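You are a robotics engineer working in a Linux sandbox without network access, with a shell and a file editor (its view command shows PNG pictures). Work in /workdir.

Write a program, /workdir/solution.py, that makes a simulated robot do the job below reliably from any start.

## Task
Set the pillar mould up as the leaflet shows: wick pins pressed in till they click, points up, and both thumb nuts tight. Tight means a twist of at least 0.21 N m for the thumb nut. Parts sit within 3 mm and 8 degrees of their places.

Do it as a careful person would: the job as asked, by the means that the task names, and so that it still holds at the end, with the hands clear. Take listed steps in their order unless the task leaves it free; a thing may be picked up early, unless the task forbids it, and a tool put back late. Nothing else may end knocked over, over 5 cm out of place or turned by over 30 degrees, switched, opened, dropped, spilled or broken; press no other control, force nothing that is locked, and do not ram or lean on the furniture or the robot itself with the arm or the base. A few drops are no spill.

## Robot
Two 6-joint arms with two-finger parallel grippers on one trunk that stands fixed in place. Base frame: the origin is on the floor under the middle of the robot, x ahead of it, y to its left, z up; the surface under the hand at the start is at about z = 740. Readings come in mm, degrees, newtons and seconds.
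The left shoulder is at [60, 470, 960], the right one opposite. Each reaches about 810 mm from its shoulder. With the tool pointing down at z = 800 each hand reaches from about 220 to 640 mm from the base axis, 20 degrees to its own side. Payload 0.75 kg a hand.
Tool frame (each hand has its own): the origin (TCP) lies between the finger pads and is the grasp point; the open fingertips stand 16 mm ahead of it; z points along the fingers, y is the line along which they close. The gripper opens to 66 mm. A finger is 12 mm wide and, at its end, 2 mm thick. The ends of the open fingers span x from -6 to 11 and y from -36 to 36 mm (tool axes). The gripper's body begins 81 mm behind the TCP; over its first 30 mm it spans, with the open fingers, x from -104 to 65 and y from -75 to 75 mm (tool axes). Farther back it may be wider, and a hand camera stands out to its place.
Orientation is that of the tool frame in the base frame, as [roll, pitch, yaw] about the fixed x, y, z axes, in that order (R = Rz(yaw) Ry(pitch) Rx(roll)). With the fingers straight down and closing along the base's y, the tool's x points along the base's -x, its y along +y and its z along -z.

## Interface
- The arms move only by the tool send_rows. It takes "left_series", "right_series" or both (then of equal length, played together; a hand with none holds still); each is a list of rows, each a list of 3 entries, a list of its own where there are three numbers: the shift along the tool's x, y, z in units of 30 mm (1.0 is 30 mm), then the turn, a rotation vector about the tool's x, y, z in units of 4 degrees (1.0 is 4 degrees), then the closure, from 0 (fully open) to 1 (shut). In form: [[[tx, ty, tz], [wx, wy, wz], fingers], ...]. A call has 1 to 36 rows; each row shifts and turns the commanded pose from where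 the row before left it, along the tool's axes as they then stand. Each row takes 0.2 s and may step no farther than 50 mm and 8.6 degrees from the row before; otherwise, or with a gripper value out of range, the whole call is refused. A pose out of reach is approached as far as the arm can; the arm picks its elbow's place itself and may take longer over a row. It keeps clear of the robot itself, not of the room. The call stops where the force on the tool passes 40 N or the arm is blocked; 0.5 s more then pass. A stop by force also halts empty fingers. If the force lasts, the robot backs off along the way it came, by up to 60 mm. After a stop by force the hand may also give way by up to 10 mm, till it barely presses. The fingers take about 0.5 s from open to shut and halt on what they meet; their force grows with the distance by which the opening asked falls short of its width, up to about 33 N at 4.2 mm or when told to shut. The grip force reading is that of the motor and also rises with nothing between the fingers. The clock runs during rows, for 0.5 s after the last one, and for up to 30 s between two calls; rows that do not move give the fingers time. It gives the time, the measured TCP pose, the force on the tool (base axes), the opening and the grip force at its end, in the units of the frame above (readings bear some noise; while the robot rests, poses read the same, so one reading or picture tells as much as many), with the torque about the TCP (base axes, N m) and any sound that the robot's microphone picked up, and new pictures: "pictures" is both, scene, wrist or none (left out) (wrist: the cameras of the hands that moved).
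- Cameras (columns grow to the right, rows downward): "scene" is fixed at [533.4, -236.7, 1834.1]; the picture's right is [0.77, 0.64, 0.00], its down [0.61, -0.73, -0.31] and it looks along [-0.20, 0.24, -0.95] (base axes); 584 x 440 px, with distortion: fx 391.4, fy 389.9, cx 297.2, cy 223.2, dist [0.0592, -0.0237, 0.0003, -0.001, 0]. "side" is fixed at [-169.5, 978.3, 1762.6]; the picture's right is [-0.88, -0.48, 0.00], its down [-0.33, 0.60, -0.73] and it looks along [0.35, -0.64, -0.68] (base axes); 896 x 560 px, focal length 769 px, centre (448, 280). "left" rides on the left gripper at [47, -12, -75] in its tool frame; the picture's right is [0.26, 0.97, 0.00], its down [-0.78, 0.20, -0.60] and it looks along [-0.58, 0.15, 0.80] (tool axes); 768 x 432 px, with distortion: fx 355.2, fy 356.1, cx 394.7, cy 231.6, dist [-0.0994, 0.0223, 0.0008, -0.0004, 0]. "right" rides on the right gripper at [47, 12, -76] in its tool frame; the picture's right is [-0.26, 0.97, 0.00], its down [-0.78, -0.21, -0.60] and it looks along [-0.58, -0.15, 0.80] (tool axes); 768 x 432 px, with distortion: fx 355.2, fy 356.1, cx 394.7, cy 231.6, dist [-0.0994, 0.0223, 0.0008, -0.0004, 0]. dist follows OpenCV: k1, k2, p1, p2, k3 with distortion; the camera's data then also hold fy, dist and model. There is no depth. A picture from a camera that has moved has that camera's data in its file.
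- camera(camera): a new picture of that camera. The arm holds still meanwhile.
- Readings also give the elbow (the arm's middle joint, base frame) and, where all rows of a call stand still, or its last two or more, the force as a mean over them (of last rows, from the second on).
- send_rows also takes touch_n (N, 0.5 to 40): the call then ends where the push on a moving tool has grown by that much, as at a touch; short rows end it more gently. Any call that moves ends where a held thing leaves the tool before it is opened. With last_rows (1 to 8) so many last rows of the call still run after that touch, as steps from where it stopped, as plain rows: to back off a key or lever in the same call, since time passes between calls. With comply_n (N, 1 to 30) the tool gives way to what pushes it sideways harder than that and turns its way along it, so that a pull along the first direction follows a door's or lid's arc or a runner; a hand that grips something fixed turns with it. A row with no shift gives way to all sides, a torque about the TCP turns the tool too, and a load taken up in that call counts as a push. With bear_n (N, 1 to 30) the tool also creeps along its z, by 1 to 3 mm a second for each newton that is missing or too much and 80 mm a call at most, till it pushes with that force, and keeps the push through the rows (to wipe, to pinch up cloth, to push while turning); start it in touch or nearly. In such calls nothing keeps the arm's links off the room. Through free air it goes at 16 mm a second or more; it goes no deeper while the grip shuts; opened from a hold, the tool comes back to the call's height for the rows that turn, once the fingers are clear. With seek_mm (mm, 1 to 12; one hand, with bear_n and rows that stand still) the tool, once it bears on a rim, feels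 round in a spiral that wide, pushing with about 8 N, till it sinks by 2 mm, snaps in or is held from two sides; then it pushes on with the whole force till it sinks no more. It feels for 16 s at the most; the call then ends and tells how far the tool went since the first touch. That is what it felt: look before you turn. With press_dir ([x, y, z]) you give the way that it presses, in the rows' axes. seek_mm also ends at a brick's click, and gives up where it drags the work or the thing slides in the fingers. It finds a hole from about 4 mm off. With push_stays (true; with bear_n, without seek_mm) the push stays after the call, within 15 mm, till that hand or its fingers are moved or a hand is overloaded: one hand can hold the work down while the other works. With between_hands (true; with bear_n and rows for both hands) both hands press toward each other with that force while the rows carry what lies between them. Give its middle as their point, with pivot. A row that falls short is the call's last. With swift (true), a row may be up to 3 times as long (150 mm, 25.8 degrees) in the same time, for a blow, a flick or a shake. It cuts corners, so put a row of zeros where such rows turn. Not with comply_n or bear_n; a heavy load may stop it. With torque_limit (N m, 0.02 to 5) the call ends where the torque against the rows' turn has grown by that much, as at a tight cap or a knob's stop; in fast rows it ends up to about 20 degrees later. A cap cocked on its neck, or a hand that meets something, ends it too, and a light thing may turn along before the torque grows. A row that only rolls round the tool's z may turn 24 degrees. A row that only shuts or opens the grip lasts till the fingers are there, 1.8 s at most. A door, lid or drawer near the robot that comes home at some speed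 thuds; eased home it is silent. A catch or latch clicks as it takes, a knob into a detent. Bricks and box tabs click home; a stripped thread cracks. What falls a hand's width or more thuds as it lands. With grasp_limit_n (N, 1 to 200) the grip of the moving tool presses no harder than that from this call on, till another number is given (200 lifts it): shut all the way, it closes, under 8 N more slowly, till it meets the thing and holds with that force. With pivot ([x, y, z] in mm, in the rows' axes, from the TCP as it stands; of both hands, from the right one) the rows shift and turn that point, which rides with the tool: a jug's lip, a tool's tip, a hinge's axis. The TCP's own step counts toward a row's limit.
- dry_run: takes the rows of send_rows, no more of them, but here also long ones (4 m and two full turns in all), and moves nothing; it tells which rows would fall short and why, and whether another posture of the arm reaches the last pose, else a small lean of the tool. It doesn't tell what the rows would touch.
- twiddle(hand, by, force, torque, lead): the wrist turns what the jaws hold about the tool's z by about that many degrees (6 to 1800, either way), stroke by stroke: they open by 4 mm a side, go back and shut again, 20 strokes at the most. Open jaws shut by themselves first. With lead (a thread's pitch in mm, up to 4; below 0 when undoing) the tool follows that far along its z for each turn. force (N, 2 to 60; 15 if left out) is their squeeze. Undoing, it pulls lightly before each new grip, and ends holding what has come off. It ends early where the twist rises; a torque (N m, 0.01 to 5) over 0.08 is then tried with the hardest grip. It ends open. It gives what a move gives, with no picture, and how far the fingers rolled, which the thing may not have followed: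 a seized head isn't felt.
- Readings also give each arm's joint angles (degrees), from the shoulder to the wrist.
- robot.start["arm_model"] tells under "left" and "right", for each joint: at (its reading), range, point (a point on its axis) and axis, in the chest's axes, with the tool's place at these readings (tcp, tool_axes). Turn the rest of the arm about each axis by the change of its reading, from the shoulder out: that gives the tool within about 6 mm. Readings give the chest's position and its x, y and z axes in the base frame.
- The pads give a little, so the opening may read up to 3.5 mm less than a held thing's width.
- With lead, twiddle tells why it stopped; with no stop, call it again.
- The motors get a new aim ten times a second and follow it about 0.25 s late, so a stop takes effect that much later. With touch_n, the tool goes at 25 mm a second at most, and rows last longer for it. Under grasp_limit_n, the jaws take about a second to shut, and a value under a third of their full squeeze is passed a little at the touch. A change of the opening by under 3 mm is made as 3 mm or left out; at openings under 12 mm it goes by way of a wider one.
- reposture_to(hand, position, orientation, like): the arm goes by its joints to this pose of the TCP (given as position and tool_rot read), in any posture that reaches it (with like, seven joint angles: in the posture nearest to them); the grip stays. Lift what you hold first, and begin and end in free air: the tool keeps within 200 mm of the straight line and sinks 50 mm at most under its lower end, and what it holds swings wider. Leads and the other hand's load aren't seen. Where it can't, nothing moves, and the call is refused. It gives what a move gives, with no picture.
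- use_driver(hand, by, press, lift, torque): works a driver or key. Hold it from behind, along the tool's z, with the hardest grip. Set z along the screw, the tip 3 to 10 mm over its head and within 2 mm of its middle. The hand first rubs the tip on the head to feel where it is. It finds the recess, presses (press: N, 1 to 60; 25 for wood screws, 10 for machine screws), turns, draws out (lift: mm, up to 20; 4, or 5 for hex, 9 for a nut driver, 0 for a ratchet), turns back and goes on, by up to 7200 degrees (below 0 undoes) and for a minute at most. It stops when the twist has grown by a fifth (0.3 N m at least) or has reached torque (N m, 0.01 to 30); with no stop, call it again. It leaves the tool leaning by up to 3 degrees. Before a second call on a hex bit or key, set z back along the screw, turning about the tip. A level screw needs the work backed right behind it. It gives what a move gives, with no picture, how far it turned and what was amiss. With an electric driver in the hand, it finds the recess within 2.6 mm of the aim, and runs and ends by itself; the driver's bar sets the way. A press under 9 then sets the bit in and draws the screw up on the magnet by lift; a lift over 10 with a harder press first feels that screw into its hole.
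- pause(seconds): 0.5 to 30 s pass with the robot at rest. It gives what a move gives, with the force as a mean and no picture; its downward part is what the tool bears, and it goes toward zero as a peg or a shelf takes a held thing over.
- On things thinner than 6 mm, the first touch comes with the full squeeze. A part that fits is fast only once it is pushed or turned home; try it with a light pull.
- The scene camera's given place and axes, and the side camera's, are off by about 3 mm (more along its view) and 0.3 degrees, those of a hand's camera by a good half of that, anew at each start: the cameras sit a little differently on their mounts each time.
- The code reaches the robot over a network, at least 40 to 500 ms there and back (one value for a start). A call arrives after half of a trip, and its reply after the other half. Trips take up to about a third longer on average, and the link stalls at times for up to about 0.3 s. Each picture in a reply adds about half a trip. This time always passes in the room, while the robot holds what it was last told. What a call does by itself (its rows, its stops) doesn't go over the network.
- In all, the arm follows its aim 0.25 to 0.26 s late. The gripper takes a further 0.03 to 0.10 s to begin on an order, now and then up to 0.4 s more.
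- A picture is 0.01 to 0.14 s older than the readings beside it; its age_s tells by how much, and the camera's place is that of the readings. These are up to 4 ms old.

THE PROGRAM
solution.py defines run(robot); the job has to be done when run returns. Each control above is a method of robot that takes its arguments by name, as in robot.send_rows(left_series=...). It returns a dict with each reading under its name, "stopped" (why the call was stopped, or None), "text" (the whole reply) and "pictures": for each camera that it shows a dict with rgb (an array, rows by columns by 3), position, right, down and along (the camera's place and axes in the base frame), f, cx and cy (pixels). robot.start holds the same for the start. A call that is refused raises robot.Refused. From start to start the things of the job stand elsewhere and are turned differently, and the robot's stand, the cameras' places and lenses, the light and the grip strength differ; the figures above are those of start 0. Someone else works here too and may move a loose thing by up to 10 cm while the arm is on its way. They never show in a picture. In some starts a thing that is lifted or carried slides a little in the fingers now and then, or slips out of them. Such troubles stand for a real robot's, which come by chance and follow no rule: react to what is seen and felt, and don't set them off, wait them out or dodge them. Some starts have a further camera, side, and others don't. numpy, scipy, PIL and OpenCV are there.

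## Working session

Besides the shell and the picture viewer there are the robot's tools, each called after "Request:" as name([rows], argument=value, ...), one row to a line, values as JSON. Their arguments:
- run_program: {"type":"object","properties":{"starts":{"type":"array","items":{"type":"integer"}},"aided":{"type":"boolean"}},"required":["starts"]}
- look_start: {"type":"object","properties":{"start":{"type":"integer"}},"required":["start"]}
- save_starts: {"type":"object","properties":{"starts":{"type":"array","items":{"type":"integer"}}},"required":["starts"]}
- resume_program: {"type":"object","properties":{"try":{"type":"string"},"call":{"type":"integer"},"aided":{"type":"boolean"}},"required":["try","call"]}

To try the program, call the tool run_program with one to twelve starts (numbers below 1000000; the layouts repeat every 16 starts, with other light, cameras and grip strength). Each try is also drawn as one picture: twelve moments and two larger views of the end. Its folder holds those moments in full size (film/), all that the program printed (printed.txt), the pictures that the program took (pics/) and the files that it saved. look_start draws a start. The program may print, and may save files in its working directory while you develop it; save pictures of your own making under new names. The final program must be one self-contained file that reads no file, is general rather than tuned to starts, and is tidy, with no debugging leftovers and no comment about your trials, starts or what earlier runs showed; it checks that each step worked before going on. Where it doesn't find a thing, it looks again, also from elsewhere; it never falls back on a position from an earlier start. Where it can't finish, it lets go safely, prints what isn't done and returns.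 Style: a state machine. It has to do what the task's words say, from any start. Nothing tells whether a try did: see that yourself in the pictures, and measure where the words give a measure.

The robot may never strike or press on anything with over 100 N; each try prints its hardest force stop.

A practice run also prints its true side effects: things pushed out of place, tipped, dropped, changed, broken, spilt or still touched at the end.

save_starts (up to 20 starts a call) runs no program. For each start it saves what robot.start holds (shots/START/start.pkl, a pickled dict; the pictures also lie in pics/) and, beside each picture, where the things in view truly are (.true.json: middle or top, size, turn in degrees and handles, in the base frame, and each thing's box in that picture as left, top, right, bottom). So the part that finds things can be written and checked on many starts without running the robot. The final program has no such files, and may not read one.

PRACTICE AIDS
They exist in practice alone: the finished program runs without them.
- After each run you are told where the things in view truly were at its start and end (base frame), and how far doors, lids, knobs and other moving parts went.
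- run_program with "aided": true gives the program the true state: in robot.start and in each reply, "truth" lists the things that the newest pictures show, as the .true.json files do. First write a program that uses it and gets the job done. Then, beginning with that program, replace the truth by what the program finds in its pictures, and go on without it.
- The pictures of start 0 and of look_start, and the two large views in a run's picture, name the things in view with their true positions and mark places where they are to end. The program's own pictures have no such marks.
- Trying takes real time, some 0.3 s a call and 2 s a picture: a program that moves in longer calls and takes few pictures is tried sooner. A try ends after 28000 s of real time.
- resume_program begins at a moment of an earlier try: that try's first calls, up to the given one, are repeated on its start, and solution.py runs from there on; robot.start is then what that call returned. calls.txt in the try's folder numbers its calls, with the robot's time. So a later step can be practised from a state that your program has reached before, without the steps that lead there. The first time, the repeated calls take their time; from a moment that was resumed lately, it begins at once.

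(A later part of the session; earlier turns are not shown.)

```bash
cd /workdir && cat src/20_vision.py src/25_held.py src/30_arm.py
```

```text
# ---------------------------------------------------------------- pictures and outline fitting

class View:
    """A picture with its lens, its camera's place and, as sets of corners, the parts of the robot that may be in it."""

    def __init__(self, picture, robot_parts=()):
        self.robot_parts = list(robot_parts)
        self.rgb = np.asarray(picture["rgb"], np.float32)
        self.size = np.array(self.rgb.shape[1::-1])
        self.focal = np.array([picture["f"], picture.get("fy", picture["f"])], float)
        self.middle = np.array([picture["cx"], picture["cy"]], float) - 0.5
        self.dist = np.array(picture.get("dist", np.zeros(5)), float)
        left, _, right = np.linalg.svd(np.array([picture["right"], picture["down"], picture["along"]], float).T)
        self.place = pose(picture["position"], left @ right)
        self.blurred = {}

    def project(self, points):
        x, y = np.moveaxis(points[..., :2] / np.maximum(points[..., 2:], 1e-3), -1, 0)
        k1, k2, p1, p2, k3 = self.dist
        r2 = np.minimum(x * x + y * y, 2.5)
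        gain = 1 + r2 * (k1 + r2 * (k2 + r2 * k3))
        x, y = np.clip(x, -5, 5), np.clip(y, -5, 5)
        return np.stack([x * gain + 2 * p1 * x * y + p2 * (r2 + 2 * x * x),
                         y * gain + p1 * (r2 + 2 * y * y) + 2 * p2 * x * y], -1) * self.focal + self.middle

    def rays(self, pixels):
        matrix = np.array([[self.focal[0], 0, self.middle[0]], [0, self.focal[1], self.middle[1]], [0, 0, 1]])
        flat = cv2.undistortPointsIter(np.asarray(pixels, float).reshape(-1, 1, 2), matrix, self.dist, None, None,
                                       (cv2.TERM_CRITERIA_COUNT, 20, 0)).reshape(-1, 2)
        return np.c_[flat, np.ones(len(flat))]

    def shows(self, pixels, border=3):
        return np.all((pixels > border) & (pixels < self.size - 1 - border), -1)

    def colours(self, pixels, blur=0.0):
        if blur not in self.blurred:
            self.blurred[blur] = cv2.GaussianBlur(self.rgb, (0, 0), blur) if blur else self.rgb
        count = pixels.size // 2
        grid = np.resize(pixels.astype(np.float32), (count // 256 + 1, 256, 2))
        values = cv2.remap(self.blurred[blur], grid, None, cv2.INTER_LINEAR, borderMode=cv2.BORDER_REPLICATE)
        return values.reshape(-1, 3)[:count].reshape(pixels.shape[:-1] + (3,))


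class Outline:
    """The visible outline of some shapes: points in the thing's frame, their pixels and outward normals.

    covers lists (cam_frame, shape) for every solid that may stand in front, with no pose for the thing's own.
    """

    def __init__(self, view, cam_thing, shapes, covers, spacing=4.0, margin=1.2):
        eye = inv(cam_thing)[:3, 3]
        parts = []
        for number, shape in enumerate(shapes):
            edges, share = shape.outline(eye, spacing / view.focal[0])
            first, second = shape.corners[edges[:, 0]], shape.corners[edges[:, 1]]
            near, far = np.linalg.norm(first - eye, axis=1), np.linalg.norm(second - eye, axis=1)
            share = share * near / (share * near + (1 - share) * far)
            tint = np.zeros(3) if shape.tint is None else shape.tint
            part = np.c_[first + (second - first) * share[:, None], unit(second - first),
                         np.tile(np.r_[shape.centre, tint, number], (len(share), 1)), edges, share]
            parts.append(part[(part[:, 2] > shape.heights[0]) & (part[:, 2] < shape.heights[1])])
        table = np.vstack(parts)
        seen = apply(cam_thing, table[:, :3])
        keep = (seen[:, 2] > 15) & view.shows(view.project(seen))
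        for cam_cover, cover in covers:
            own = [k for k, shape in enumerate(shapes) if cam_cover is None and cover.bears(shape)]
            ask = np.flatnonzero(keep & ~np.isin(table[:, 12], own))
            cover_cam = inv(cam_thing if cam_cover is None else cam_cover)
            keep[ask] = ~cover.hides(cover_cam[:3, 3], apply(cover_cam, seen[ask]), margin)
        self.table = table = table[keep]
        self.points, self.tints, self.owner = table[:, :3], table[:, 9:12].astype(np.float32), table[:, 12].astype(int)
        self.pixels = view.project(apply(cam_thing, self.points))
        along = unit(view.project(apply(cam_thing, self.points + 0.05 * table[:, 3:6])) - self.pixels)
        inward = view.project(apply(cam_thing, self.points + 0.01 * (table[:, 6:9] - self.points))) - self.pixels
        normals = np.c_[along[:, 1], -along[:, 0]]
        self.normals = normals * -np.sign((normals * inward).sum(1, keepdims=True))

    def contrast(self, change):
        """How well colour changes (inside minus outside, one row for each point) suit the shapes."""
        plain = ~self.tints.any(1)[:, None]
        return np.where(plain, np.sqrt((change * change).sum(-1) / 3), np.einsum("nkc,nc->nk", change, self.tints))

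    def edges(self, view, reach):
        """Offset along each normal to the best edge, and that edge's strength (0 where there is none)."""
        step, gap = (0.5, 4) if reach <= 6 else (1.0, 3)
        offsets = np.arange(-reach - gap * step / 2, reach + gap * step / 2 + 0.01, step)
        along = self.normals[:, ::-1] * (1, -1)
        grid = self.pixels[:, None] + offsets[None, :, None] * self.normals[:, None]
        profile = sum(view.colours(grid + k * along[:, None], 0.6) for k in (-1.2, 0, 1.2)) / 3
        strength = self.contrast(profile[:, :-gap] - profile[:, gap:])
        offsets = (offsets[:-gap] + offsets[gap:])[1:-1] / 2
        before, here, after = strength[:, :-2], strength[:, 1:-1], strength[:, 2:]
        peaks = np.where((here > before) & (here >= after) & (here > 0), here, 0)
        best = (np.sqrt(peaks) * np.exp(-0.5 * (offsets / reach) ** 2)).argmax(1)
        rows = np.arange(len(best))
        before, here, after = before[rows, best], here[rows, best], after[rows, best]
        shift = np.clip(0.5 * (after - before) / np.maximum(2 * here - before - after, 1e-6), -0.5, 0.5)
        return offsets[best] + step * shift, peaks[rows, best]


class Fit:
    """A fitted pose, with the share and number of outline points that lie on an edge of the picture."""

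    def __init__(self, cam_thing, hits=(), owner=(), spread=None):
        self.pose = cam_thing
        self.hits, self.owner = np.asarray(hits, bool), np.asarray(owner, int)
        self.count = int(self.hits.sum())
        self.share = self.count / max(len(self.hits), 1)
        self.spread = np.eye(6) * 1e4 if spread is None else spread

    def good(self, share=0.6, count=25):
        return self.share >= share and self.count >= count

    def only(self, numbers):
        mine = np.isin(self.owner, numbers)
        return Fit(self.pose, self.hits[mine], self.owner[mine], self.spread)


def sweep(view, cam_thing, shapes, covers, radius, turns=(0,), pixels=3.0, frame=np.eye(4)):
    """Best pose on a grid of shifts in the x-y plane of a frame on the thing, and of turns about its z."""
    best, plane = (-np.inf, cam_thing), (cam_thing @ frame)[:3, :3]
    for turn in turns:
        start = cam_thing @ frame @ pose(rotation=rot_z(turn)) @ inv(frame)
        outline = Outline(view, start, shapes, covers, 4.0)
        if len(outline.points) > 160:
            outline = Outline(view, start, shapes, covers, len(outline.points) / 35)
        if len(outline.points) < 8:
            continue
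        seen = apply(start, outline.points)
        step = pixels * np.median(seen[:, 2]) / view.focal[0]
        line = np.arange(-np.ceil(radius / step), np.ceil(radius / step) + 1) * step
        shifts = box(line, line, [0])
        shifts = shifts[np.linalg.norm(shifts, axis=1) <= radius + step / 2]
        grid = view.project((seen[:, None] + (shifts @ plane.T)[None]).astype(np.float32))
        across = 0.9 * pixels * outline.normals[:, None]
        blur = round(0.45 * pixels, 1)
        strength = outline.contrast(view.colours(grid - across, blur) - view.colours(grid + across, blur))
        score = (strength / (np.abs(strength) + 20) * view.shows(grid, 0)).sum(0) / (len(seen) + 8)
        score *= 1 - 0.15 * (np.linalg.norm(shifts, axis=1) / radius) ** 2
        if score.max() > best[0]:
            best = (score.max(), pose(plane @ shifts[score.argmax()]) @ start)
    return best[1]


def fit_outline(view, start, shapes, covers, prior, slack, reaches=(12, 7, 4, 2.5), frame=np.eye(4), faint=5.0):
    """Fits the shapes' outline to the picture's edges, from start.

    slack tells how far the pose may differ from prior, along and about the axes of a frame on the thing.
    """
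    carry = np.kron(np.eye(2), frame[:3, :3].T)
    carry[:3, 3:] = frame[:3, :3].T @ np.radians(np.cross(np.eye(3), frame[:3, 3])).T
    carry /= np.asarray(slack, float)[:, None]
    cam_thing, stiffness = start, carry.T @ carry
    for reach in reaches:
        outline = Outline(view, cam_thing, shapes, covers, 3.0 if reach < 5 else 5.0)
        if len(outline.points) < 6:
            return Fit(cam_thing)
        offsets, strength = outline.edges(view, reach)
        goal = (outline.pixels * outline.normals).sum(1) + offsets
        trust = np.clip(strength / (3 * faint), 0, 1) ** 2 * (strength > faint)
        for scale in (reach / 2, reach / 3, reach / 4, reach / 5):
            seen = apply(cam_thing, outline.points)
            here = (view.project(seen) * outline.normals).sum(1)
            slopes = np.stack([(view.project(seen + 0.01 * axis) * outline.normals).sum(1) - here
                               for axis in cam_thing[:3, :3].T], 1) / 0.01
            slopes = np.c_[slopes, np.radians(np.cross(outline.points, slopes))]
            miss = goal - here
            weight = trust / (1 + (miss / (1.5 * scale)) ** 2) ** 2 / (2 * scale) ** 2
            normal = slopes.T @ (slopes * weight[:, None]) + stiffness
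            change = np.linalg.solve(normal, slopes.T @ (weight * miss) + stiffness @ twist_of(inv(cam_thing) @ prior))
            cam_thing = cam_thing @ from_twist(change)
    hits = (np.abs(miss - slopes @ change) < 1.2) & (strength > faint)
    return Fit(cam_thing, hits, outline.owner, np.linalg.inv(normal))


# ---------------------------------------------------------------- a part between the fingers

def fit_between_pads(view, prior, pads, marks, covers, swing, turns=range(-12, 13, 3)):
    """The best fit of a held part, which can only slide and swing in the x-y plane of pads."""
    starts = [prior] + [sweep(view, prior, marks, covers, *grid, pads) for grid in ((3, (0,), 2.0), (14, (0,), 3.0), (14, turns, 3.0))]
    fits = [fit_outline(view, start, marks, covers, start, (1.5, 1.5, 0.3, 0.2, 0.2, swing), (6, 4, 2.5, 2.5), pads)
            for start in starts]
    return max(fits, key=lambda fit: fit.share - 0.03 * fits.index(fit))


def pin_end(view, cam_pin, blots):
    """Follows a held pin from the fingers on, as a stripe that differs from both its sides. Gives the ray to its end.

    Blots are solids, each with its place, against which the pin does not show.
    """
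    neck, foot = view.project(apply(cam_pin, [(0, 0, 28), (0, 0, 0)]))
    along, eyes = unit(foot - neck), [(inv(place) @ view.place, blot) for place, blot in blots]
    line = neck + np.arange(0, norm(foot - neck) + 50, 0.5)[:, None] * along
    blotted = np.any([blot.hides(eye[:3, 3], apply(eye, 500 * view.rays(line)), 1.5) for eye, blot in eyes], 0)
    across = (np.arange(-6, 7)[:, None] + (-10, 10, -2.5, 0, 2.5))[..., None] * along[::-1] * (1, -1)
    beside, on = np.split(view.colours(line[:, None, None] + across, 0.6), [2], 2)
    contrast = np.abs(on - np.clip(on, beside.min(2, keepdims=True), beside.max(2, keepdims=True))).sum(3).mean(2).max(1)
    level = np.clip(np.median(contrast[:30]) / 3, 15, 30)
    last = np.cumsum((np.minimum(contrast, 2.2 * level) - level) * ~blotted).argmax()
    return view.rays(line[last])[0] if 6 < last < len(line) - 6 else None


def fit_held_pin(view, prior, pads, ray):
    """A pin's upper end tells how far it has slid, and the ray to its lower end how far it has swung."""
    fit = fit_between_pads(view, prior, pads, PIN_ENDS[1:], [], 0.1)
    cam_pin, top = fit.pose, pose((0, 0, 100))
    if ray is None:
        return fit
    for marks, swing, reaches in ((PIN_ENDS[1:], 0.1, (6, 4, 2.5)), (PIN_ENDS, 0.4, (2.5, 2.5))):
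        for _ in range(3):
            eye, beyond = apply(inv(cam_pin), [(0, 0, 0), ray])
            spot = eye + (beyond - eye) * eye[2] / (eye[2] - beyond[2])
            miss = (spot @ pads[:3, 0] - 2) * pads[:3, 0]
            cam_pin = cam_pin @ top @ pose(rotation=rot(np.degrees(np.cross(miss, Z_AXIS)) / 100)) @ inv(top)
        fit = fit_outline(view, cam_pin, marks, [], cam_pin, (1, 1, 0.3, 0.3, 0.3, swing), reaches, pads)
        cam_pin = fit.pose
    return fit


# ---------------------------------------------------------------- one arm

DOWN = np.diag([-1.0, 1.0, -1.0])
UPPER_ARM, FOREARM, HAND = np.array([59.55, 0.0, 300.0]), 300.0, 199.7
JOINT_RANGE = np.array([[-170, 170], [-95, 68], [36, 165], [-165, 165], [8, 122], [-168, 168]])
JOINT_PLAY = np.array([0.3, 2.1, 0.8, 0.3, 0.3, 0.35])
JOINT_STIFFNESS = np.radians([130.0, 130.0, 231.0, 30.0, 70.0, 15.0])
FULL_OPENING, ARM_SPAN = 66.0, 578.0


class Trouble(Exception):
    """A step did not work."""


class Lost(Trouble):
    """A part was looked for all over the table, in vain."""


class Arm:
    """Drives one arm. Friction lets each joint rest anywhere in a band about its aim; the aims make up for that."""

    def __init__(self, robot, side):
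        self.robot, self.side = robot, side
        self.mirror = 1 if side == "right" else -1
        self.shoulder = np.array([60.0, -470.0 * self.mirror, 960.0])
        self.offsets = np.zeros(6)
        self.sag, self.play = np.array([0, 0.5, 0, 0, 0, 0]), JOINT_PLAY.copy()
        self.closure, self.load, self.hold, self.clicked = 0.0, None, None, False
        self.read(robot.start)
        self.aim = self.joints.copy()
        self.mount = inv(self.tool) @ View(robot.start["pictures"][side]).place

    def links(self, joints):
        """The elbow, the wrist and the tool's pose."""
        turn = rot_z(self.mirror * joints[0]) @ rot_y(joints[1])
        elbow = self.shoulder + turn @ UPPER_ARM
        turn = turn @ rot_y(joints[2])
        wrist = elbow + FOREARM * turn[:, 2]
        turn = turn @ rot_z(self.mirror * joints[3]) @ rot_y(joints[4]) @ rot_z(self.mirror * joints[5])
        return elbow, wrist, pose(wrist + HAND * turn[:, 2], turn)

    def forward(self, joints):
        return self.links(joints)[2]

    def inverse(self, tool):
        """Joint angles for a pose; the elbow comes out straight where the pose is too far."""
        wrist = tool[:3, 3] - HAND * tool[:3, 2] - self.shoulder
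        upper, crank = norm(UPPER_ARM), np.arctan2(UPPER_ARM[0], UPPER_ARM[2])
        bend = np.arccos(np.clip((wrist @ wrist - upper ** 2 - FOREARM ** 2) / (2 * upper * FOREARM), -1, 1))
        lean = np.arctan2(norm(wrist[:2]), wrist[2]) - np.arctan2(FOREARM * np.sin(bend), upper + FOREARM * np.cos(bend))
        rest = (rot_z(bearing(wrist)) @ rot_y(np.degrees(lean + bend))).T @ tool[:3, :3]
        return np.array([self.mirror * bearing(wrist), np.degrees(lean - crank), np.degrees(bend + crank),
                         self.mirror * bearing(rest[:2, 2]), np.degrees(np.arccos(np.clip(rest[2, 2], -1, 1))),
                         self.mirror * bearing((-rest[2, 0], rest[2, 1]))])

    def solve(self, tool):
        return self.inverse(tool) - self.offsets

    def reaches(self, tool, margin=0.0):
        """Whether the joints get to a pose with so many degrees to spare, and the hand is then off the robot's body."""
        joints = self.solve(tool)
        within = (joints > JOINT_RANGE[:, 0] + margin * np.array([1, 1, 2, 1, 1, 1])) & (joints < JOINT_RANGE[:, 1] - margin)
        return bool(within.all() and tool[0, 3] > 150 and norm((tool[:3, 3] - self.shoulder)[:2]) > 150)

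    def jacobian(self, joints):
        """Shift (mm) and turn (degrees) of the tool for a degree of each joint."""
        here = self.forward(joints)
        moved = [self.forward(joints + 0.01 * step) for step in np.eye(6)]
        return np.array([np.r_[there[:3, 3] - here[:3, 3], rotvec(there[:3, :3] @ here[:3, :3].T)] for there in moved]).T / 0.01

    @property
    def tool(self):
        return self.forward(self.joints + self.offsets)

    @property
    def cargo(self):
        return self.load and (self.load.model, self.hold)

    def bulk(self):
        """The corners of the fingers, the gripper with its camera, and the links."""
        joints, cube = [self.shoulder - 100 * Z_AXIS, *self.links(self.joints)[:2]], box(*[(-50, 50)] * 3)
        return ([apply(self.tool, solid.corners) for solid in fingers(self.opening) + GRIPPER]
                + [apply(self.tool @ self.mount, cube)] + [np.vstack([a + cube, b + cube]) for a, b in zip(joints, joints[1:])])

    def read(self, reply):
        turn = Rotation.from_euler("xyz", reply[self.side + "_tool_rot"], degrees=True).as_matrix()
        self.joints = self.inverse(pose(reply[self.side + "_position"], turn))
        self.opening = reply[self.side + "_gripper_width"]
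        self.twist = -turn[:, 2] @ reply[self.side + "_wrist_torque"]

    def send_rows(self, rows, **options):
        """Tells whether all rows were run."""
        for first in range(0, len(rows), 36):
            series, way = rows[first:first + 36], [self.forward(self.aim)]
            reply = self.robot.send_rows(**{self.side + "_series": series}, **options)
            self.read(reply)
            self.clicked |= bool(re.search("heard.*(snap|click)", reply["text"]))
            stopped = reply["stopped"] or "out of reach" in reply["text"]
            for shift, turn, _ in series:
                way.append(way[-1] @ pose(np.multiply(shift, 30), rot(np.multiply(turn, 4))))
            self.aim = self.joints.copy() if stopped else self.inverse(way[-1])
            if self.load and not self.holds(self.load.model.width):
                thing, self.load, points = self.load, None, np.array(way)[:, :3, 3]
                thing.lose(points[max(np.linalg.norm(points - self.tool[:3, 3], axis=1).argmin() - 3, 0)], fallen=True)
                raise Trouble("the %s slipped out" % thing.model.name)
            if stopped:
                return False
        return True

    def holds(self, width):
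        return -min(0.7 * width, 4.5) < self.opening - width < 2 + 0.15 * width

    def send(self, aims):
        """Runs through joint aims, a row or more for each."""
        rows, last = [], self.forward(self.aim)
        for aim in aims:
            goal = self.forward(aim)
            twist = twist_of(inv(last) @ goal)
            count = int(max(norm(twist[:3]) / 48, norm(twist[3:]) / 8.4)) + 1
            for step in range(count):
                shift = rot(-twist[3:] * step / count) @ twist[:3] / count
                rows.append([(shift / 30).tolist(), (twist[3:] / count / 4).tolist(), self.closure])
            last = goal
        if not self.send_rows(rows):
            raise Trouble("the %s arm was stopped" % self.side)

    def roll(self, angle, step, **options):
        """Turns the last joint alone, clockwise as seen along the fingers."""
        count = int(abs(angle) / step) + 1
        return self.send_rows([[[0, 0, 0], [0, 0, turn / 4], self.closure] for turn in [float(angle) / count] * count + [0]], **options)

    def follow(self, path, learn=True):
        """Moves the joints along a path, taking up each joint's play before it has to turn."""
        if np.min(path, axis=0)[4] < min(JOINT_RANGE[4, 0], self.joints[4]) - 1:
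            raise Trouble("the %s wrist would have to flip" % self.side)
        start = last = self.joints
        lean = np.clip(2 * (self.aim + self.sag - self.joints) / self.play, -0.6, 0.6)
        aims = []
        for joints in path:
            lean, before = np.where(np.abs(joints - last) > 0.01, np.sign(joints - last), lean), lean
            if not aims and (np.abs(lean - before) * self.play).max() > 1:
                aims.append(last - self.sag + 0.4 * lean * self.play)
            aims.append(joints - self.sag + 0.5 * lean * self.play)
            last = joints
        self.send(aims + aims[-1:])
        if learn:
            miss = np.clip(self.joints - last, -4, 4) * (np.abs(lean) == 1)
            if np.abs(last - start).max() > 4:
                self.sag += miss
            else:
                self.sag += 0.5 * miss
                self.play = np.clip(self.play - 0.2 * lean * miss, 0.6 * JOINT_PLAY, 1.7 * JOINT_PLAY)

    def nudge(self, goal, point=(0, 0, 0), slack=(0.3, 0.3, 1.0, 0.6, 0.6, 0.4)):
        """A small correction of the tool's point, by those joints that are worth the risk of moving them."""
        tool, slopes = self.tool, self.jacobian(self.joints + self.offsets)
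        slopes[:3] += np.cross(np.radians(slopes[3:].T), tool[:3, :3] @ point).T
        slopes /= np.array(slack)[:, None]
        error = np.r_[apply(goal, point) - apply(tool, point), rotvec(goal[:3, :3] @ tool[:3, :3].T)] / slack
        lean = self.aim + self.sag - self.joints
        options = []
        for used in itertools.product((0, 1), repeat=6):
            step = np.linalg.lstsq(slopes * used, error, rcond=None)[0] * used
            doubt = np.where(step * lean < 0, 0.05 + 0.06 * self.play, 0.04) * used
            options.append((norm(error - slopes @ step) ** 2 + norm(slopes * doubt) ** 2, step))
        self.follow([self.joints + min(options[1:], key=lambda option: option[0])[1]])

    def glide(self, goal, step=15.0, learn=True):
        """Moves the tool along a straight line."""
        start = self.tool
        twist = twist_of(inv(start) @ goal)
        count = int(max(norm(twist[:3]) / step, norm(twist[3:]) / 6)) + 1
        self.follow([self.solve(start @ from_twist(twist * (k + 1) / count)) for k in range(count)], learn)

    def settle(self, goal, point=(0, 0, 0), across=0.6, along=1.5, tries=8):
        """Nudges the tool's point to within so many mm of its goal, sideways and in height."""
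        for _ in range(tries):
            miss = apply(goal, point) - apply(self.tool, point)
            if norm(miss[:2]) < across and abs(miss[2]) < along and norm(twist_of(inv(goal) @ self.tool)[3:]) < 1:
                return True
            self.nudge(goal, point, (across / 2, across / 2, along / 2, 0.5, 0.5, 0.4))
        return False

    def swung(self, tool, point, height):
        """The pose that the tool gets when the shoulder alone brings its point to this height."""
        joints = self.inverse(tool)
        for _ in range(3):
            spot = apply(self.forward(joints), point)
            joints[1] += np.degrees((spot[2] - height) / norm((spot - self.shoulder)[:2]))
        return self.forward(joints)

    def line_up(self, goal, point, floor, across, turn):
        """Nudges the tool's point, above floor, till a swing of the shoulder alone takes it to goal."""
        for _ in range(10):
            above = self.swung(goal, point, max(apply(self.tool, point)[2], floor))
            lean, twist = np.split(np.abs(twist_of(inv(above) @ self.tool)[3:]), [2])
            if norm(apply(above, point) - apply(self.tool, point)) < across and norm(lean) < 0.8 and twist < turn:
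                break
            self.nudge(above, point, (across / 2, across / 2, 1, 0.5, 0.5, turn / 2))

    def swing(self, point, *heights):
        """Lowers the tool's point by the shoulder alone, which adds no side play. Tells the height that it got to."""
        self.follow([self.solve(self.swung(self.tool, point, height)) for height in heights], False)
        return apply(self.tool, point)[2]

    def touch_down(self, goal, height):
        """Lowers the tool from a height above goal till it rests on something. Tells whether that is about at goal."""
        origin, level, step = np.zeros(3), goal[2, 3], min(norm((goal[:3, 3] - self.shoulder)[:2]) / 150, 3)
        self.glide(self.swung(goal, origin, level + height), 6)
        self.line_up(goal, origin, level + height - 3, 0.8, 1.0)
        for aim in level + np.arange(height - 6, -15, -step):
            if self.swing(origin, aim) > aim + 1.7 * step:
                break
        self.press(self.tool, 0.5)
        return abs(self.tool[2, 3] - level) < 11

    def press(self, goal, force):
        """Pushes down on what the tool rests on, and keeps the tool over goal."""
        joints = self.solve(at_height(goal, self.tool[2, 3]))
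        slopes = self.jacobian(joints)
        torque = -force * np.degrees(slopes[2]) / 1000
        lean = np.clip(np.linalg.solve(slopes, [0, 0, -20, 0, 0, 0]), -1, 1) * (force > 0)
        aim = joints - self.sag + 0.5 * lean * self.play + torque / JOINT_STIFFNESS
        self.send([(self.aim + aim) / 2, aim, aim])

    def grip(self, opening):
        self.closure, self.load = float(np.clip(1 - opening / FULL_OPENING, 0, 1)), None
        self.send([self.aim] * 2)

    def look(self):
        """A picture of the hand's camera, with the camera's corrected place."""
        view = View(self.robot.camera(camera=self.side)["pictures"][self.side], self.bulk()[:4])
        view.place = self.tool @ self.mount
        return view
```

```bash
cd /workdir && cat src/40_room.py src/45_survey.py
```

```text
# ---------------------------------------------------------------- the things on the table, and ways between them

class Thing:
    """A thing that stands on the table, rides on a carrier, or has fallen. It has no seat while its place is not known."""

    def __init__(self, model, seat=None, carrier=None):
        self.model, self.home, self.last_seen, self.point_evidence = model, seat, None, 0.0
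        self.put(seat, carrier)

    def put(self, seat, carrier=None, fallen=False):
        self.seat, self.carrier, self.fallen = seat, carrier, fallen
        self.foot = TABLE + (seat[2, 3] if carrier else 0)

    def lay(self, place):
        if lean_of(place) < 6 and abs(place[2, 3] - TABLE) < 6:
            self.put(at_height(levelled(place), TABLE))
        else:
            self.put(place, fallen=True)

    def lose(self, last_seen, fallen):
        self.put(None, fallen=fallen)
        self.last_seen, self.point_evidence = last_seen, 0.0

    @property
    def known(self):
        return (self.carrier or self).seat is not None

    @property
    def place(self):
        return self.carrier.place @ self.seat if self.carrier else self.seat

    @place.setter
    def place(self, place):
        self.seat = inv(self.carrier.place) @ place if self.carrier else place

    @property
    def position(self):
        return self.place[:3, 3]

    @property
    def middle(self):
        return apply(self.place, self.model.centre)

    @property
    def resting(self):
        """The pose that a grasp is planned for. A bar that has rolled over an edge is righted by the jaws."""
        if not self.fallen:
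            return levelled(self.place)
        roll = bearing(self.place[2, [2, 1]]) * (self.model is BAR)
        place = self.place @ pose(BAR.centre, rot((-roll, 0, 0))) @ pose(-BAR.centre)
        return raised(place, max(TABLE - apply(place, self.model.cloud)[:, 2].min(), 0))


def gap(a_b, solids_a, cloud_b, solids_b):
    """Distance between two groups of solids, with b's edges given as points."""
    cloud, corners = apply(a_b, cloud_b), apply(inv(a_b), np.vstack([solid.corners for solid in solids_a]))
    return min([solid.distance(cloud).min() for solid in solids_a] + [solid.distance(corners).min() for solid in solids_b])


def pointing(yaw, tilt=0.0):
    """Tool axes: the fingers point down, and by tilt towards the heading yaw, away from the camera's side."""
    return rot_z(yaw) @ rot_y(-tilt) @ DOWN


class Room:
    """What is known about the things, and moves of an arm that keep clear of them."""

    def __init__(self):
        self.inventory = [Thing(model) for model in (LEAFLET, BASE, BOARD, BLOCK, *TUBES.values())]
        self.leaflet, self.base, self.board, self.block = self.inventory[:4]
        self.inventory += [Thing(part, pose(at), holder) for holder in (self.board, self.block) for part, at in STOCK[holder.model]]
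        self.bounds = None

    @property
    def things(self):
        return [thing for thing in self.inventory if thing.known]

    def of(self, *models):
        return [thing for thing in self.things if thing.model in models]

    def spare(self, part):
        return [thing for thing in self.of(part) if thing.carrier is not self.base]

    def levels(self, point):
        """The heights that a part at about this point may rest on, from the lowest up."""
        column = np.linspace((*point[:2], TABLE), point + 15 * Z_AXIS, 40)
        tops = [thing.foot + solid.corners[:, 2].max() for thing in self.things for solid in thing.model.solids
                if solid.distance(apply(inv(thing.place), column)).min() < 6]
        return [TABLE] + sorted(top for top in tops if top < point[2] + 15)

    def clearance(self, arm, tool, jaws, ignore=(), load=None):
        """Distance of the forearm, the gripper and a load (model, pose in the tool) from everything else."""
        elbow, wrist, _ = arm.links(arm.inverse(tool))
        forearm = np.linspace(elbow, wrist, 5)
        groups = [(tool, jaws + GRIPPER, 260.0)]
        if load:
            groups.append((tool @ load[1], load[0].solids, load[0].radius + 30))
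        least = 100.0
        for place, solids, radius in groups:
            corners = apply(place, np.vstack([solid.corners for solid in solids]))
            least = min(least, corners[:, 2].min() - TABLE, *(solid.distance(corners).min() for solid in TRUNK))
            for thing in self.things:
                if thing not in ignore and norm(thing.position - place[:3, 3]) < radius + thing.model.radius:
                    least = min(least, gap(inv(place) @ thing.place, solids, thing.model.cloud, thing.model.solids))
                    if thing.model is LEAFLET:
                        least = min(least, thing.model.solids[0].distance(apply(inv(thing.place), forearm)).min() - 45)
        return least

    def routes(self, arm, goal):
        """Ever wider ways to goal, as lists of joint angles."""
        def above(tool, height, back):
            inward, below = unit((arm.shoulder - tool[:3, 3]) * (1, 1, 0)), arm.solve(tool)
            tool = pose(inward * back) @ raised(tool, max(height - tool[2, 3], 0))
            for _ in range(20):
                if arm.solve(tool)[2] < JOINT_RANGE[2, 0]:
                    tool = pose(inward * 8) @ tool
            joints = np.clip(arm.solve(tool), *JOINT_RANGE.T)
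            wrist_flips = np.abs(joints - below)[[3, 5]].max() > 60
            return np.r_[joints[:3], below[3:]] if wrist_flips else joints

        low = min(arm.tool[2, 3], goal[2, 3])
        if norm(goal[:2, 3] - arm.tool[:2, 3]) < 30:
            yield [arm.joints, arm.solve(goal)]
        else:
            low = max(low, TABLE + POST_TOP + 15 + max(16, arm.load.model.grip if arm.load else 0))
        for back, height in itertools.product((0, 70, 140), np.arange(low, max(1100, low + 50), 40)):
            yield [arm.joints, above(arm.tool, height, back), above(goal, height, back), arm.solve(goal)]

    def travel(self, arm, goal, margin=18.0):
        jaws, ends = fingers(arm.opening), np.array([arm.tool[:3, 3], goal[:3, 3]])
        best, best_path = margin / 3, None
        for route in self.routes(arm, goal):
            path = np.vstack([np.linspace(a, b, int(np.abs((b - a) / (1.5, 1.5, 2, 3, 3, 3.5)).max()) + 2)[1:]
                              for a, b in zip(route, route[1:])])
            least = margin
            for joints in path[np.argsort(np.arange(len(path)) % 5, kind="stable")]:
                tool = arm.forward(joints + arm.offsets)
                allowance = max(0.0, margin - 0.3 * np.linalg.norm(ends - tool[:3, 3], axis=1).min())
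                least = min(least, self.clearance(arm, tool, jaws, [arm.load], arm.cargo) + allowance)
                if least <= best:
                    break
            if least > best:
                best, best_path = least, path
            if best >= margin:
                break
        if best_path is None:
            raise Trouble("no clear way for the %s arm" % arm.side)
        for _, leg in itertools.groupby(best_path[::-1][::2][::-1], lambda joints: norm(arm.forward(joints)[:3, 3] - ends[1]) < 55):
            arm.follow(list(leg))

    def riders(self, thing):
        """The parts on the base, which count as a part of it when it is looked for."""
        return [rider for rider in self.things if thing is self.base is rider.carrier]

    def marks(self, thing):
        plain = [rider for rider in self.riders(thing) if rider.model in (BAR, *TUBES.values())]
        return thing.model.marks + [rider.model.marks[0].moved(rider.seat) for rider in plain]

    def covers(self, view, arm, target):
        """Every solid that may hide the target in this view, with its pose in the camera's frame."""
        cam_room, riders = inv(view.place), self.riders(target)
        found = [(inv(arm.mount), solid) for solid in fingers(arm.opening)]
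        for thing in self.things:
            place = inv(arm.mount) @ arm.hold if thing is arm.load else cam_room @ thing.place
            found += [(None, solid.moved(thing.seat)) if thing in riders else (None if thing is target else place, solid)
                      for solid in thing.model.solids]
        return found

    def match(self, view, arm, thing, place, radius, turns, lean, pivot=np.eye(4)):
        """The best fit of a thing near a place, after a level shift and turn. Its lean may change by about so much."""
        marks, covers, middle = self.marks(thing), self.covers(view, arm, thing), pose(thing.model.centre, place[:3, :3].T)
        start = sweep(view, inv(view.place) @ place, marks, covers, radius, turns, 2.0 if radius < 15 else 3.0, pivot @ middle)
        return fit_outline(view, start, marks, covers, start, (6, 6, 1.4 + lean / 3, lean, lean, 4), (7, 4, 2.5, 2.5), middle)

    def sight(self, view, arm, thing, radius=10.0, turns=(0,), pivot=np.eye(4), share=0.6):
        """Finds a thing near its known place, and notes where it is. Tells how well it fits, or 0."""
        fit, known, lean = Fit(None), at_height(thing.resting, thing.foot), 0.3
        if thing.fallen:
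            known, lean, radius, turns, share = thing.place, 1.5, 14.0, range(-6, 7, 2), 0.55
        elif thing.model is PIN:
            return self.sight_pin(view, arm, thing)
        elif any(rider.model is BAR for rider in self.riders(thing)):
            share = min(share, 0.64)
        for rise in (0, -4, 4):
            other = self.match(view, arm, thing, raised(known, rise), radius, turns, lean, pivot)
            fit = other if other.good(fit.share + 0.05) else fit
            if fit.good(0.88):
                break
        if not fit.good(share):
            return 0
        thing.place = view.place @ fit.pose
        return fit.share + fit.only([0]).share

    def refine(self, view, arm, thing, marks, slack):
        """Corrects a thing's place by a little, if enough of the marks shows."""
        start = inv(view.place) @ thing.place
        fit = fit_outline(view, start, marks, self.covers(view, arm, thing), start, slack, (5, 2.5, 2.5))
        if fit.good(0.6, 12):
            thing.place = view.place @ fit.pose

    def sight_pin(self, view, arm, pin):
        """Finds a pin that leans in its hole in the block."""
        covers, prior = self.covers(view, arm, pin), inv(view.place) @ pin.place
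        mouth, fits = pose((0, 0, 26)), []
        for lean in [np.zeros(3), *ring(3, 0, 4)]:
            start = sweep(view, prior @ mouth @ pose(rotation=rot(lean)) @ inv(mouth), PIN.marks, covers, 4, pixels=2.0)
            fits.append(fit_outline(view, start, PIN.marks, covers, prior, (1.5, 1.5, 1, 2, 2, 0.01), (9, 6, 4, 2.5), mouth))
        fit = max(fits, key=lambda fit: fit.share + 0.05 * (fit is fits[0]))
        if fit.good():
            pin.place = view.place @ fit.pose
        return fit.good()

    def check_point(self, view, pin):
        """Tells whether a lying pin has its point at the supposed end. If not, notes that it lies the other way round."""
        def bluntness(place):
            side = unit(np.cross((inv(place) @ view.place)[:3, 3], Z_AXIS))
            points = np.arange(92, 124, 0.5)[:, None, None] * Z_AXIS + np.arange(-6, 6.1, 0.5)[:, None] * side
            pixels = view.project(apply(inv(view.place) @ place, points))
            if np.any((pixels[:48] < 0) | (pixels[:48] > view.size)):
                return 0.63
            slopes = np.gradient(view.colours(pixels, 0.6), axis=1).reshape(len(points), -1)
            steps = np.linalg.norm(slopes[15:55] - slopes[12:52], axis=1)
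            end = slopes[steps.argmax():]
            return steps.max() / norm(end[:6].mean(0) - end[19:23].mean(0))

        flipped = pin.place @ pose(2 * PIN.centre, rot_y(180))
        evidence = pin.point_evidence / 2 + np.clip(bluntness(flipped) - bluntness(pin.place), -0.4, 0.4)
        pin.place, pin.point_evidence = pin.place if evidence >= 0 else flipped, abs(evidence)
        return evidence >= 0

    def identify(self, view, arm, things, place):
        """Notes which of the things, if any, stands at about this place."""
        results = []
        for thing in things:
            before, turns = thing.seat, range(-12, 13, 3) if thing.model.period >= 180 else np.arange(0, thing.model.period, 7.5)
            thing.put(place)
            results.append((self.sight(view, arm, thing, 24, turns, share=thing.model.plainness), thing.place, thing))
            thing.put(before)
        share, place, thing = max(results, key=lambda result: result[0])
        if share:
            thing.put(place)


# ---------------------------------------------------------------- finding things anywhere on the table

MAP_CORNER, MAP_CELL, MAP_SIZE = np.array([140.0, -680.0]), 4.0, (210, 340)
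MAP_POINTS = np.moveaxis(np.indices(MAP_SIZE + (1,))[..., 0], 0, -1) * MAP_CELL + (*MAP_CORNER, TABLE)
COLOUR_TESTS = {RED: ((1, -1, 0), 0.35, 0.6), BLUE: ((-1, 0, 1), 0.6, 1.0), WOOD: ((1, 0, -1), 0.12, 0.28),
                YELLOW: ((0, 1, -1), 0.5, 0.75), DARK: ((-0.33, -0.33, -0.33), 0.15, 0.7),
                WHITE: ((-0.2, 0, 1.2), 0.08, 0.2), STEEL: ((-1, 0, 1), 0.04, 0.12), THIN: ((0.33, 0.33, 0.33), 0.04, 0.1)}
PATCHES = {BASE: [(DARK, (0, 0, 17), (145, 45))] + [(RED, (x, 0, 28), (18, 18)) for x in SEAT_X.values()],
           BOARD: [(WOOD, (0, -30, 12), (110, 45)), (BLUE, (0, 45, 34), (138, 11))],
           BLOCK: [(WOOD, (0, 0, z), (80, 25)) for z in (0, 34)],
           **{tube: [(DARK, (0, 0, z), (20, 20)) for z in (10, 85, 85)] for tube in TUBES.values()}}


def blot(size, point_sets, margin=7):
    """A picture that is 1 except within and just round the hulls of some sets of pixels."""
    mask = np.ones(size, np.uint8)
    for points in point_sets:
        cv2.fillConvexPoly(mask, cv2.convexHull(points.round().astype(np.int32)), 0)
    return cv2.erode(mask, np.ones((margin, margin)))


def colour_share(shade, colour):
    """How surely each pixel has a colour, from the logarithm of its ratio to the table's."""
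    weights, low, high = COLOUR_TESTS[colour]
    if colour is THIN:
        levels = np.clip(180 + 70 * shade, 0, 255).astype(np.uint8)
        shade = cv2.GaussianBlur(cv2.absdiff(levels, cv2.medianBlur(levels, 17)) / 70, (0, 0), 1.5)
    return np.clip((shade @ weights - low) / (high - low), 0, 1)


class Chart:
    """Where some views show which colour. The known things are left out, or else the given sets of corners."""

    def __init__(self, views, known, hidden=None, margin=7):
        self.views, self.shades, self.masks = [], [], []
        solids = [apply(thing.place, solid.corners) for thing in known for solid in thing.model.solids]
        self.free = blot(MAP_SIZE, [((corners[:, :2] - MAP_CORNER) / MAP_CELL)[:, ::-1] for corners in solids])
        for view in views:
            outlines = [view.project(apply(inv(view.place), corners)) for corners in (hidden or solids) + view.robot_parts]
            mask = blot(view.rgb.shape[:2], outlines, margin)
            pixels = self.pixels(view, 0)[45:140, 30:310][self.free[45:140, 30:310] > 0]
            columns, rows = pixels[view.shows(pixels)].round().astype(int).T
            bare = view.rgb[rows, columns][mask[rows, columns] > 0]
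            if len(bare) > 200:
                self.views.append(view)
                self.shades.append(np.log((cv2.GaussianBlur(view.rgb, (0, 0), 0.8) + 5) / (np.percentile(bare, 55, axis=0) + 5)))
                self.masks.append(np.where(mask, 1, np.nan))

    @staticmethod
    def pixels(view, height):
        return view.project(apply(inv(view.place), MAP_POINTS + (0, 0, height))).astype(np.float32)

    def layer(self, colour, height):
        """For each cell, how surely all views that see it show the colour at that height."""
        layers = [cv2.remap(colour_share(shade, colour) * mask, self.pixels(view, height), None, cv2.INTER_LINEAR, borderValue=np.nan)
                  for view, shade, mask in zip(self.views, self.shades, self.masks)]
        return np.nan_to_num(np.fmin.reduce(layers)).astype(np.float32)

    def candidates(self, model, least):
        """Places where the model's coloured patches stand out from what is round them, the plainest first."""
        patches = PATCHES[model]
        layers = [self.layer(colour, middle[2]) for colour, middle, _ in patches]
        line = np.arange(-int(model.radius / MAP_CELL) - 4, int(model.radius / MAP_CELL) + 5) * MAP_CELL
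        yaws, scores = np.arange(0, model.period if np.ptp(patches[0][2]) else 1, 3), []
        for yaw in yaws:
            points, score = (box(line, line, [0]) @ rot_z(yaw)).reshape(len(line), len(line), 3), 0
            for layer, (_, middle, half) in zip(layers, patches):
                outside = (np.abs(points - middle)[..., :2] - half).max(-1)
                inner, outer = outside <= 0, np.abs(outside - 10) <= 5
                score += cv2.filter2D(layer, -1, inner / inner.sum() - outer / outer.sum()) / len(patches)
            scores.append(score)
        best = np.max(scores, 0) * self.free
        peaks = np.argwhere((best > least) & (best == cv2.dilate(best, np.ones((15, 15)))))
        return [pose(MAP_POINTS[i, j], rot_z(yaws[np.argmax([score[i, j] for score in scores])]))
                for i, j in sorted(peaks, key=lambda peak: -best[tuple(peak)])]


def leaflet_candidates(view):
    """Places that suit the leaflet, which stands beyond the work with its page towards the robot."""
    guess = inv(view.place) @ pose((750, 0, TABLE), rot_z(-90))
    start = sweep(view, guess, LEAFLET.marks, [], 300, range(-36, 37, 3))
    fit = fit_outline(view, start, LEAFLET.marks, [], start, (10, 10, 5, 2, 0.5, 3))
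    return [at_height(levelled(view.place @ fit.pose), TABLE)] * fit.good(0.5, 60)


def table_bounds(view, things):
    """The part of the table that can be used: from where things stand out to the first line across the picture."""
    def spare(first, last, outward, most):
        steps = np.arange(2, max(most, 12), 2.0)
        points = np.linspace((*first, TABLE), (*last, TABLE), 60) + steps[:, None, None] * outward
        pixels = view.project(apply(inv(view.place), points))
        colours = view.colours(pixels, 0.8)
        change = np.abs(colours[4:] - colours[:-4]).sum(2) + 99 * ~view.shows(pixels[4:])
        return steps[2 + np.argmax(np.r_[np.median(change, axis=1) > 10, True])]

    corners = np.vstack([apply(thing.place, thing.model.solids[0].corners)[:, :2] for thing in things])
    (near, right), (far, left) = corners.min(0), corners.max(0)
    return np.array([(near - spare((near, right), (near, left), -X_AXIS, 65), right - spare((near, right), (far, right), -Y_AXIS, 550 + right)),
                     (far, left + spare((near, left), (far, left), Y_AXIS, 550 - left))])
```

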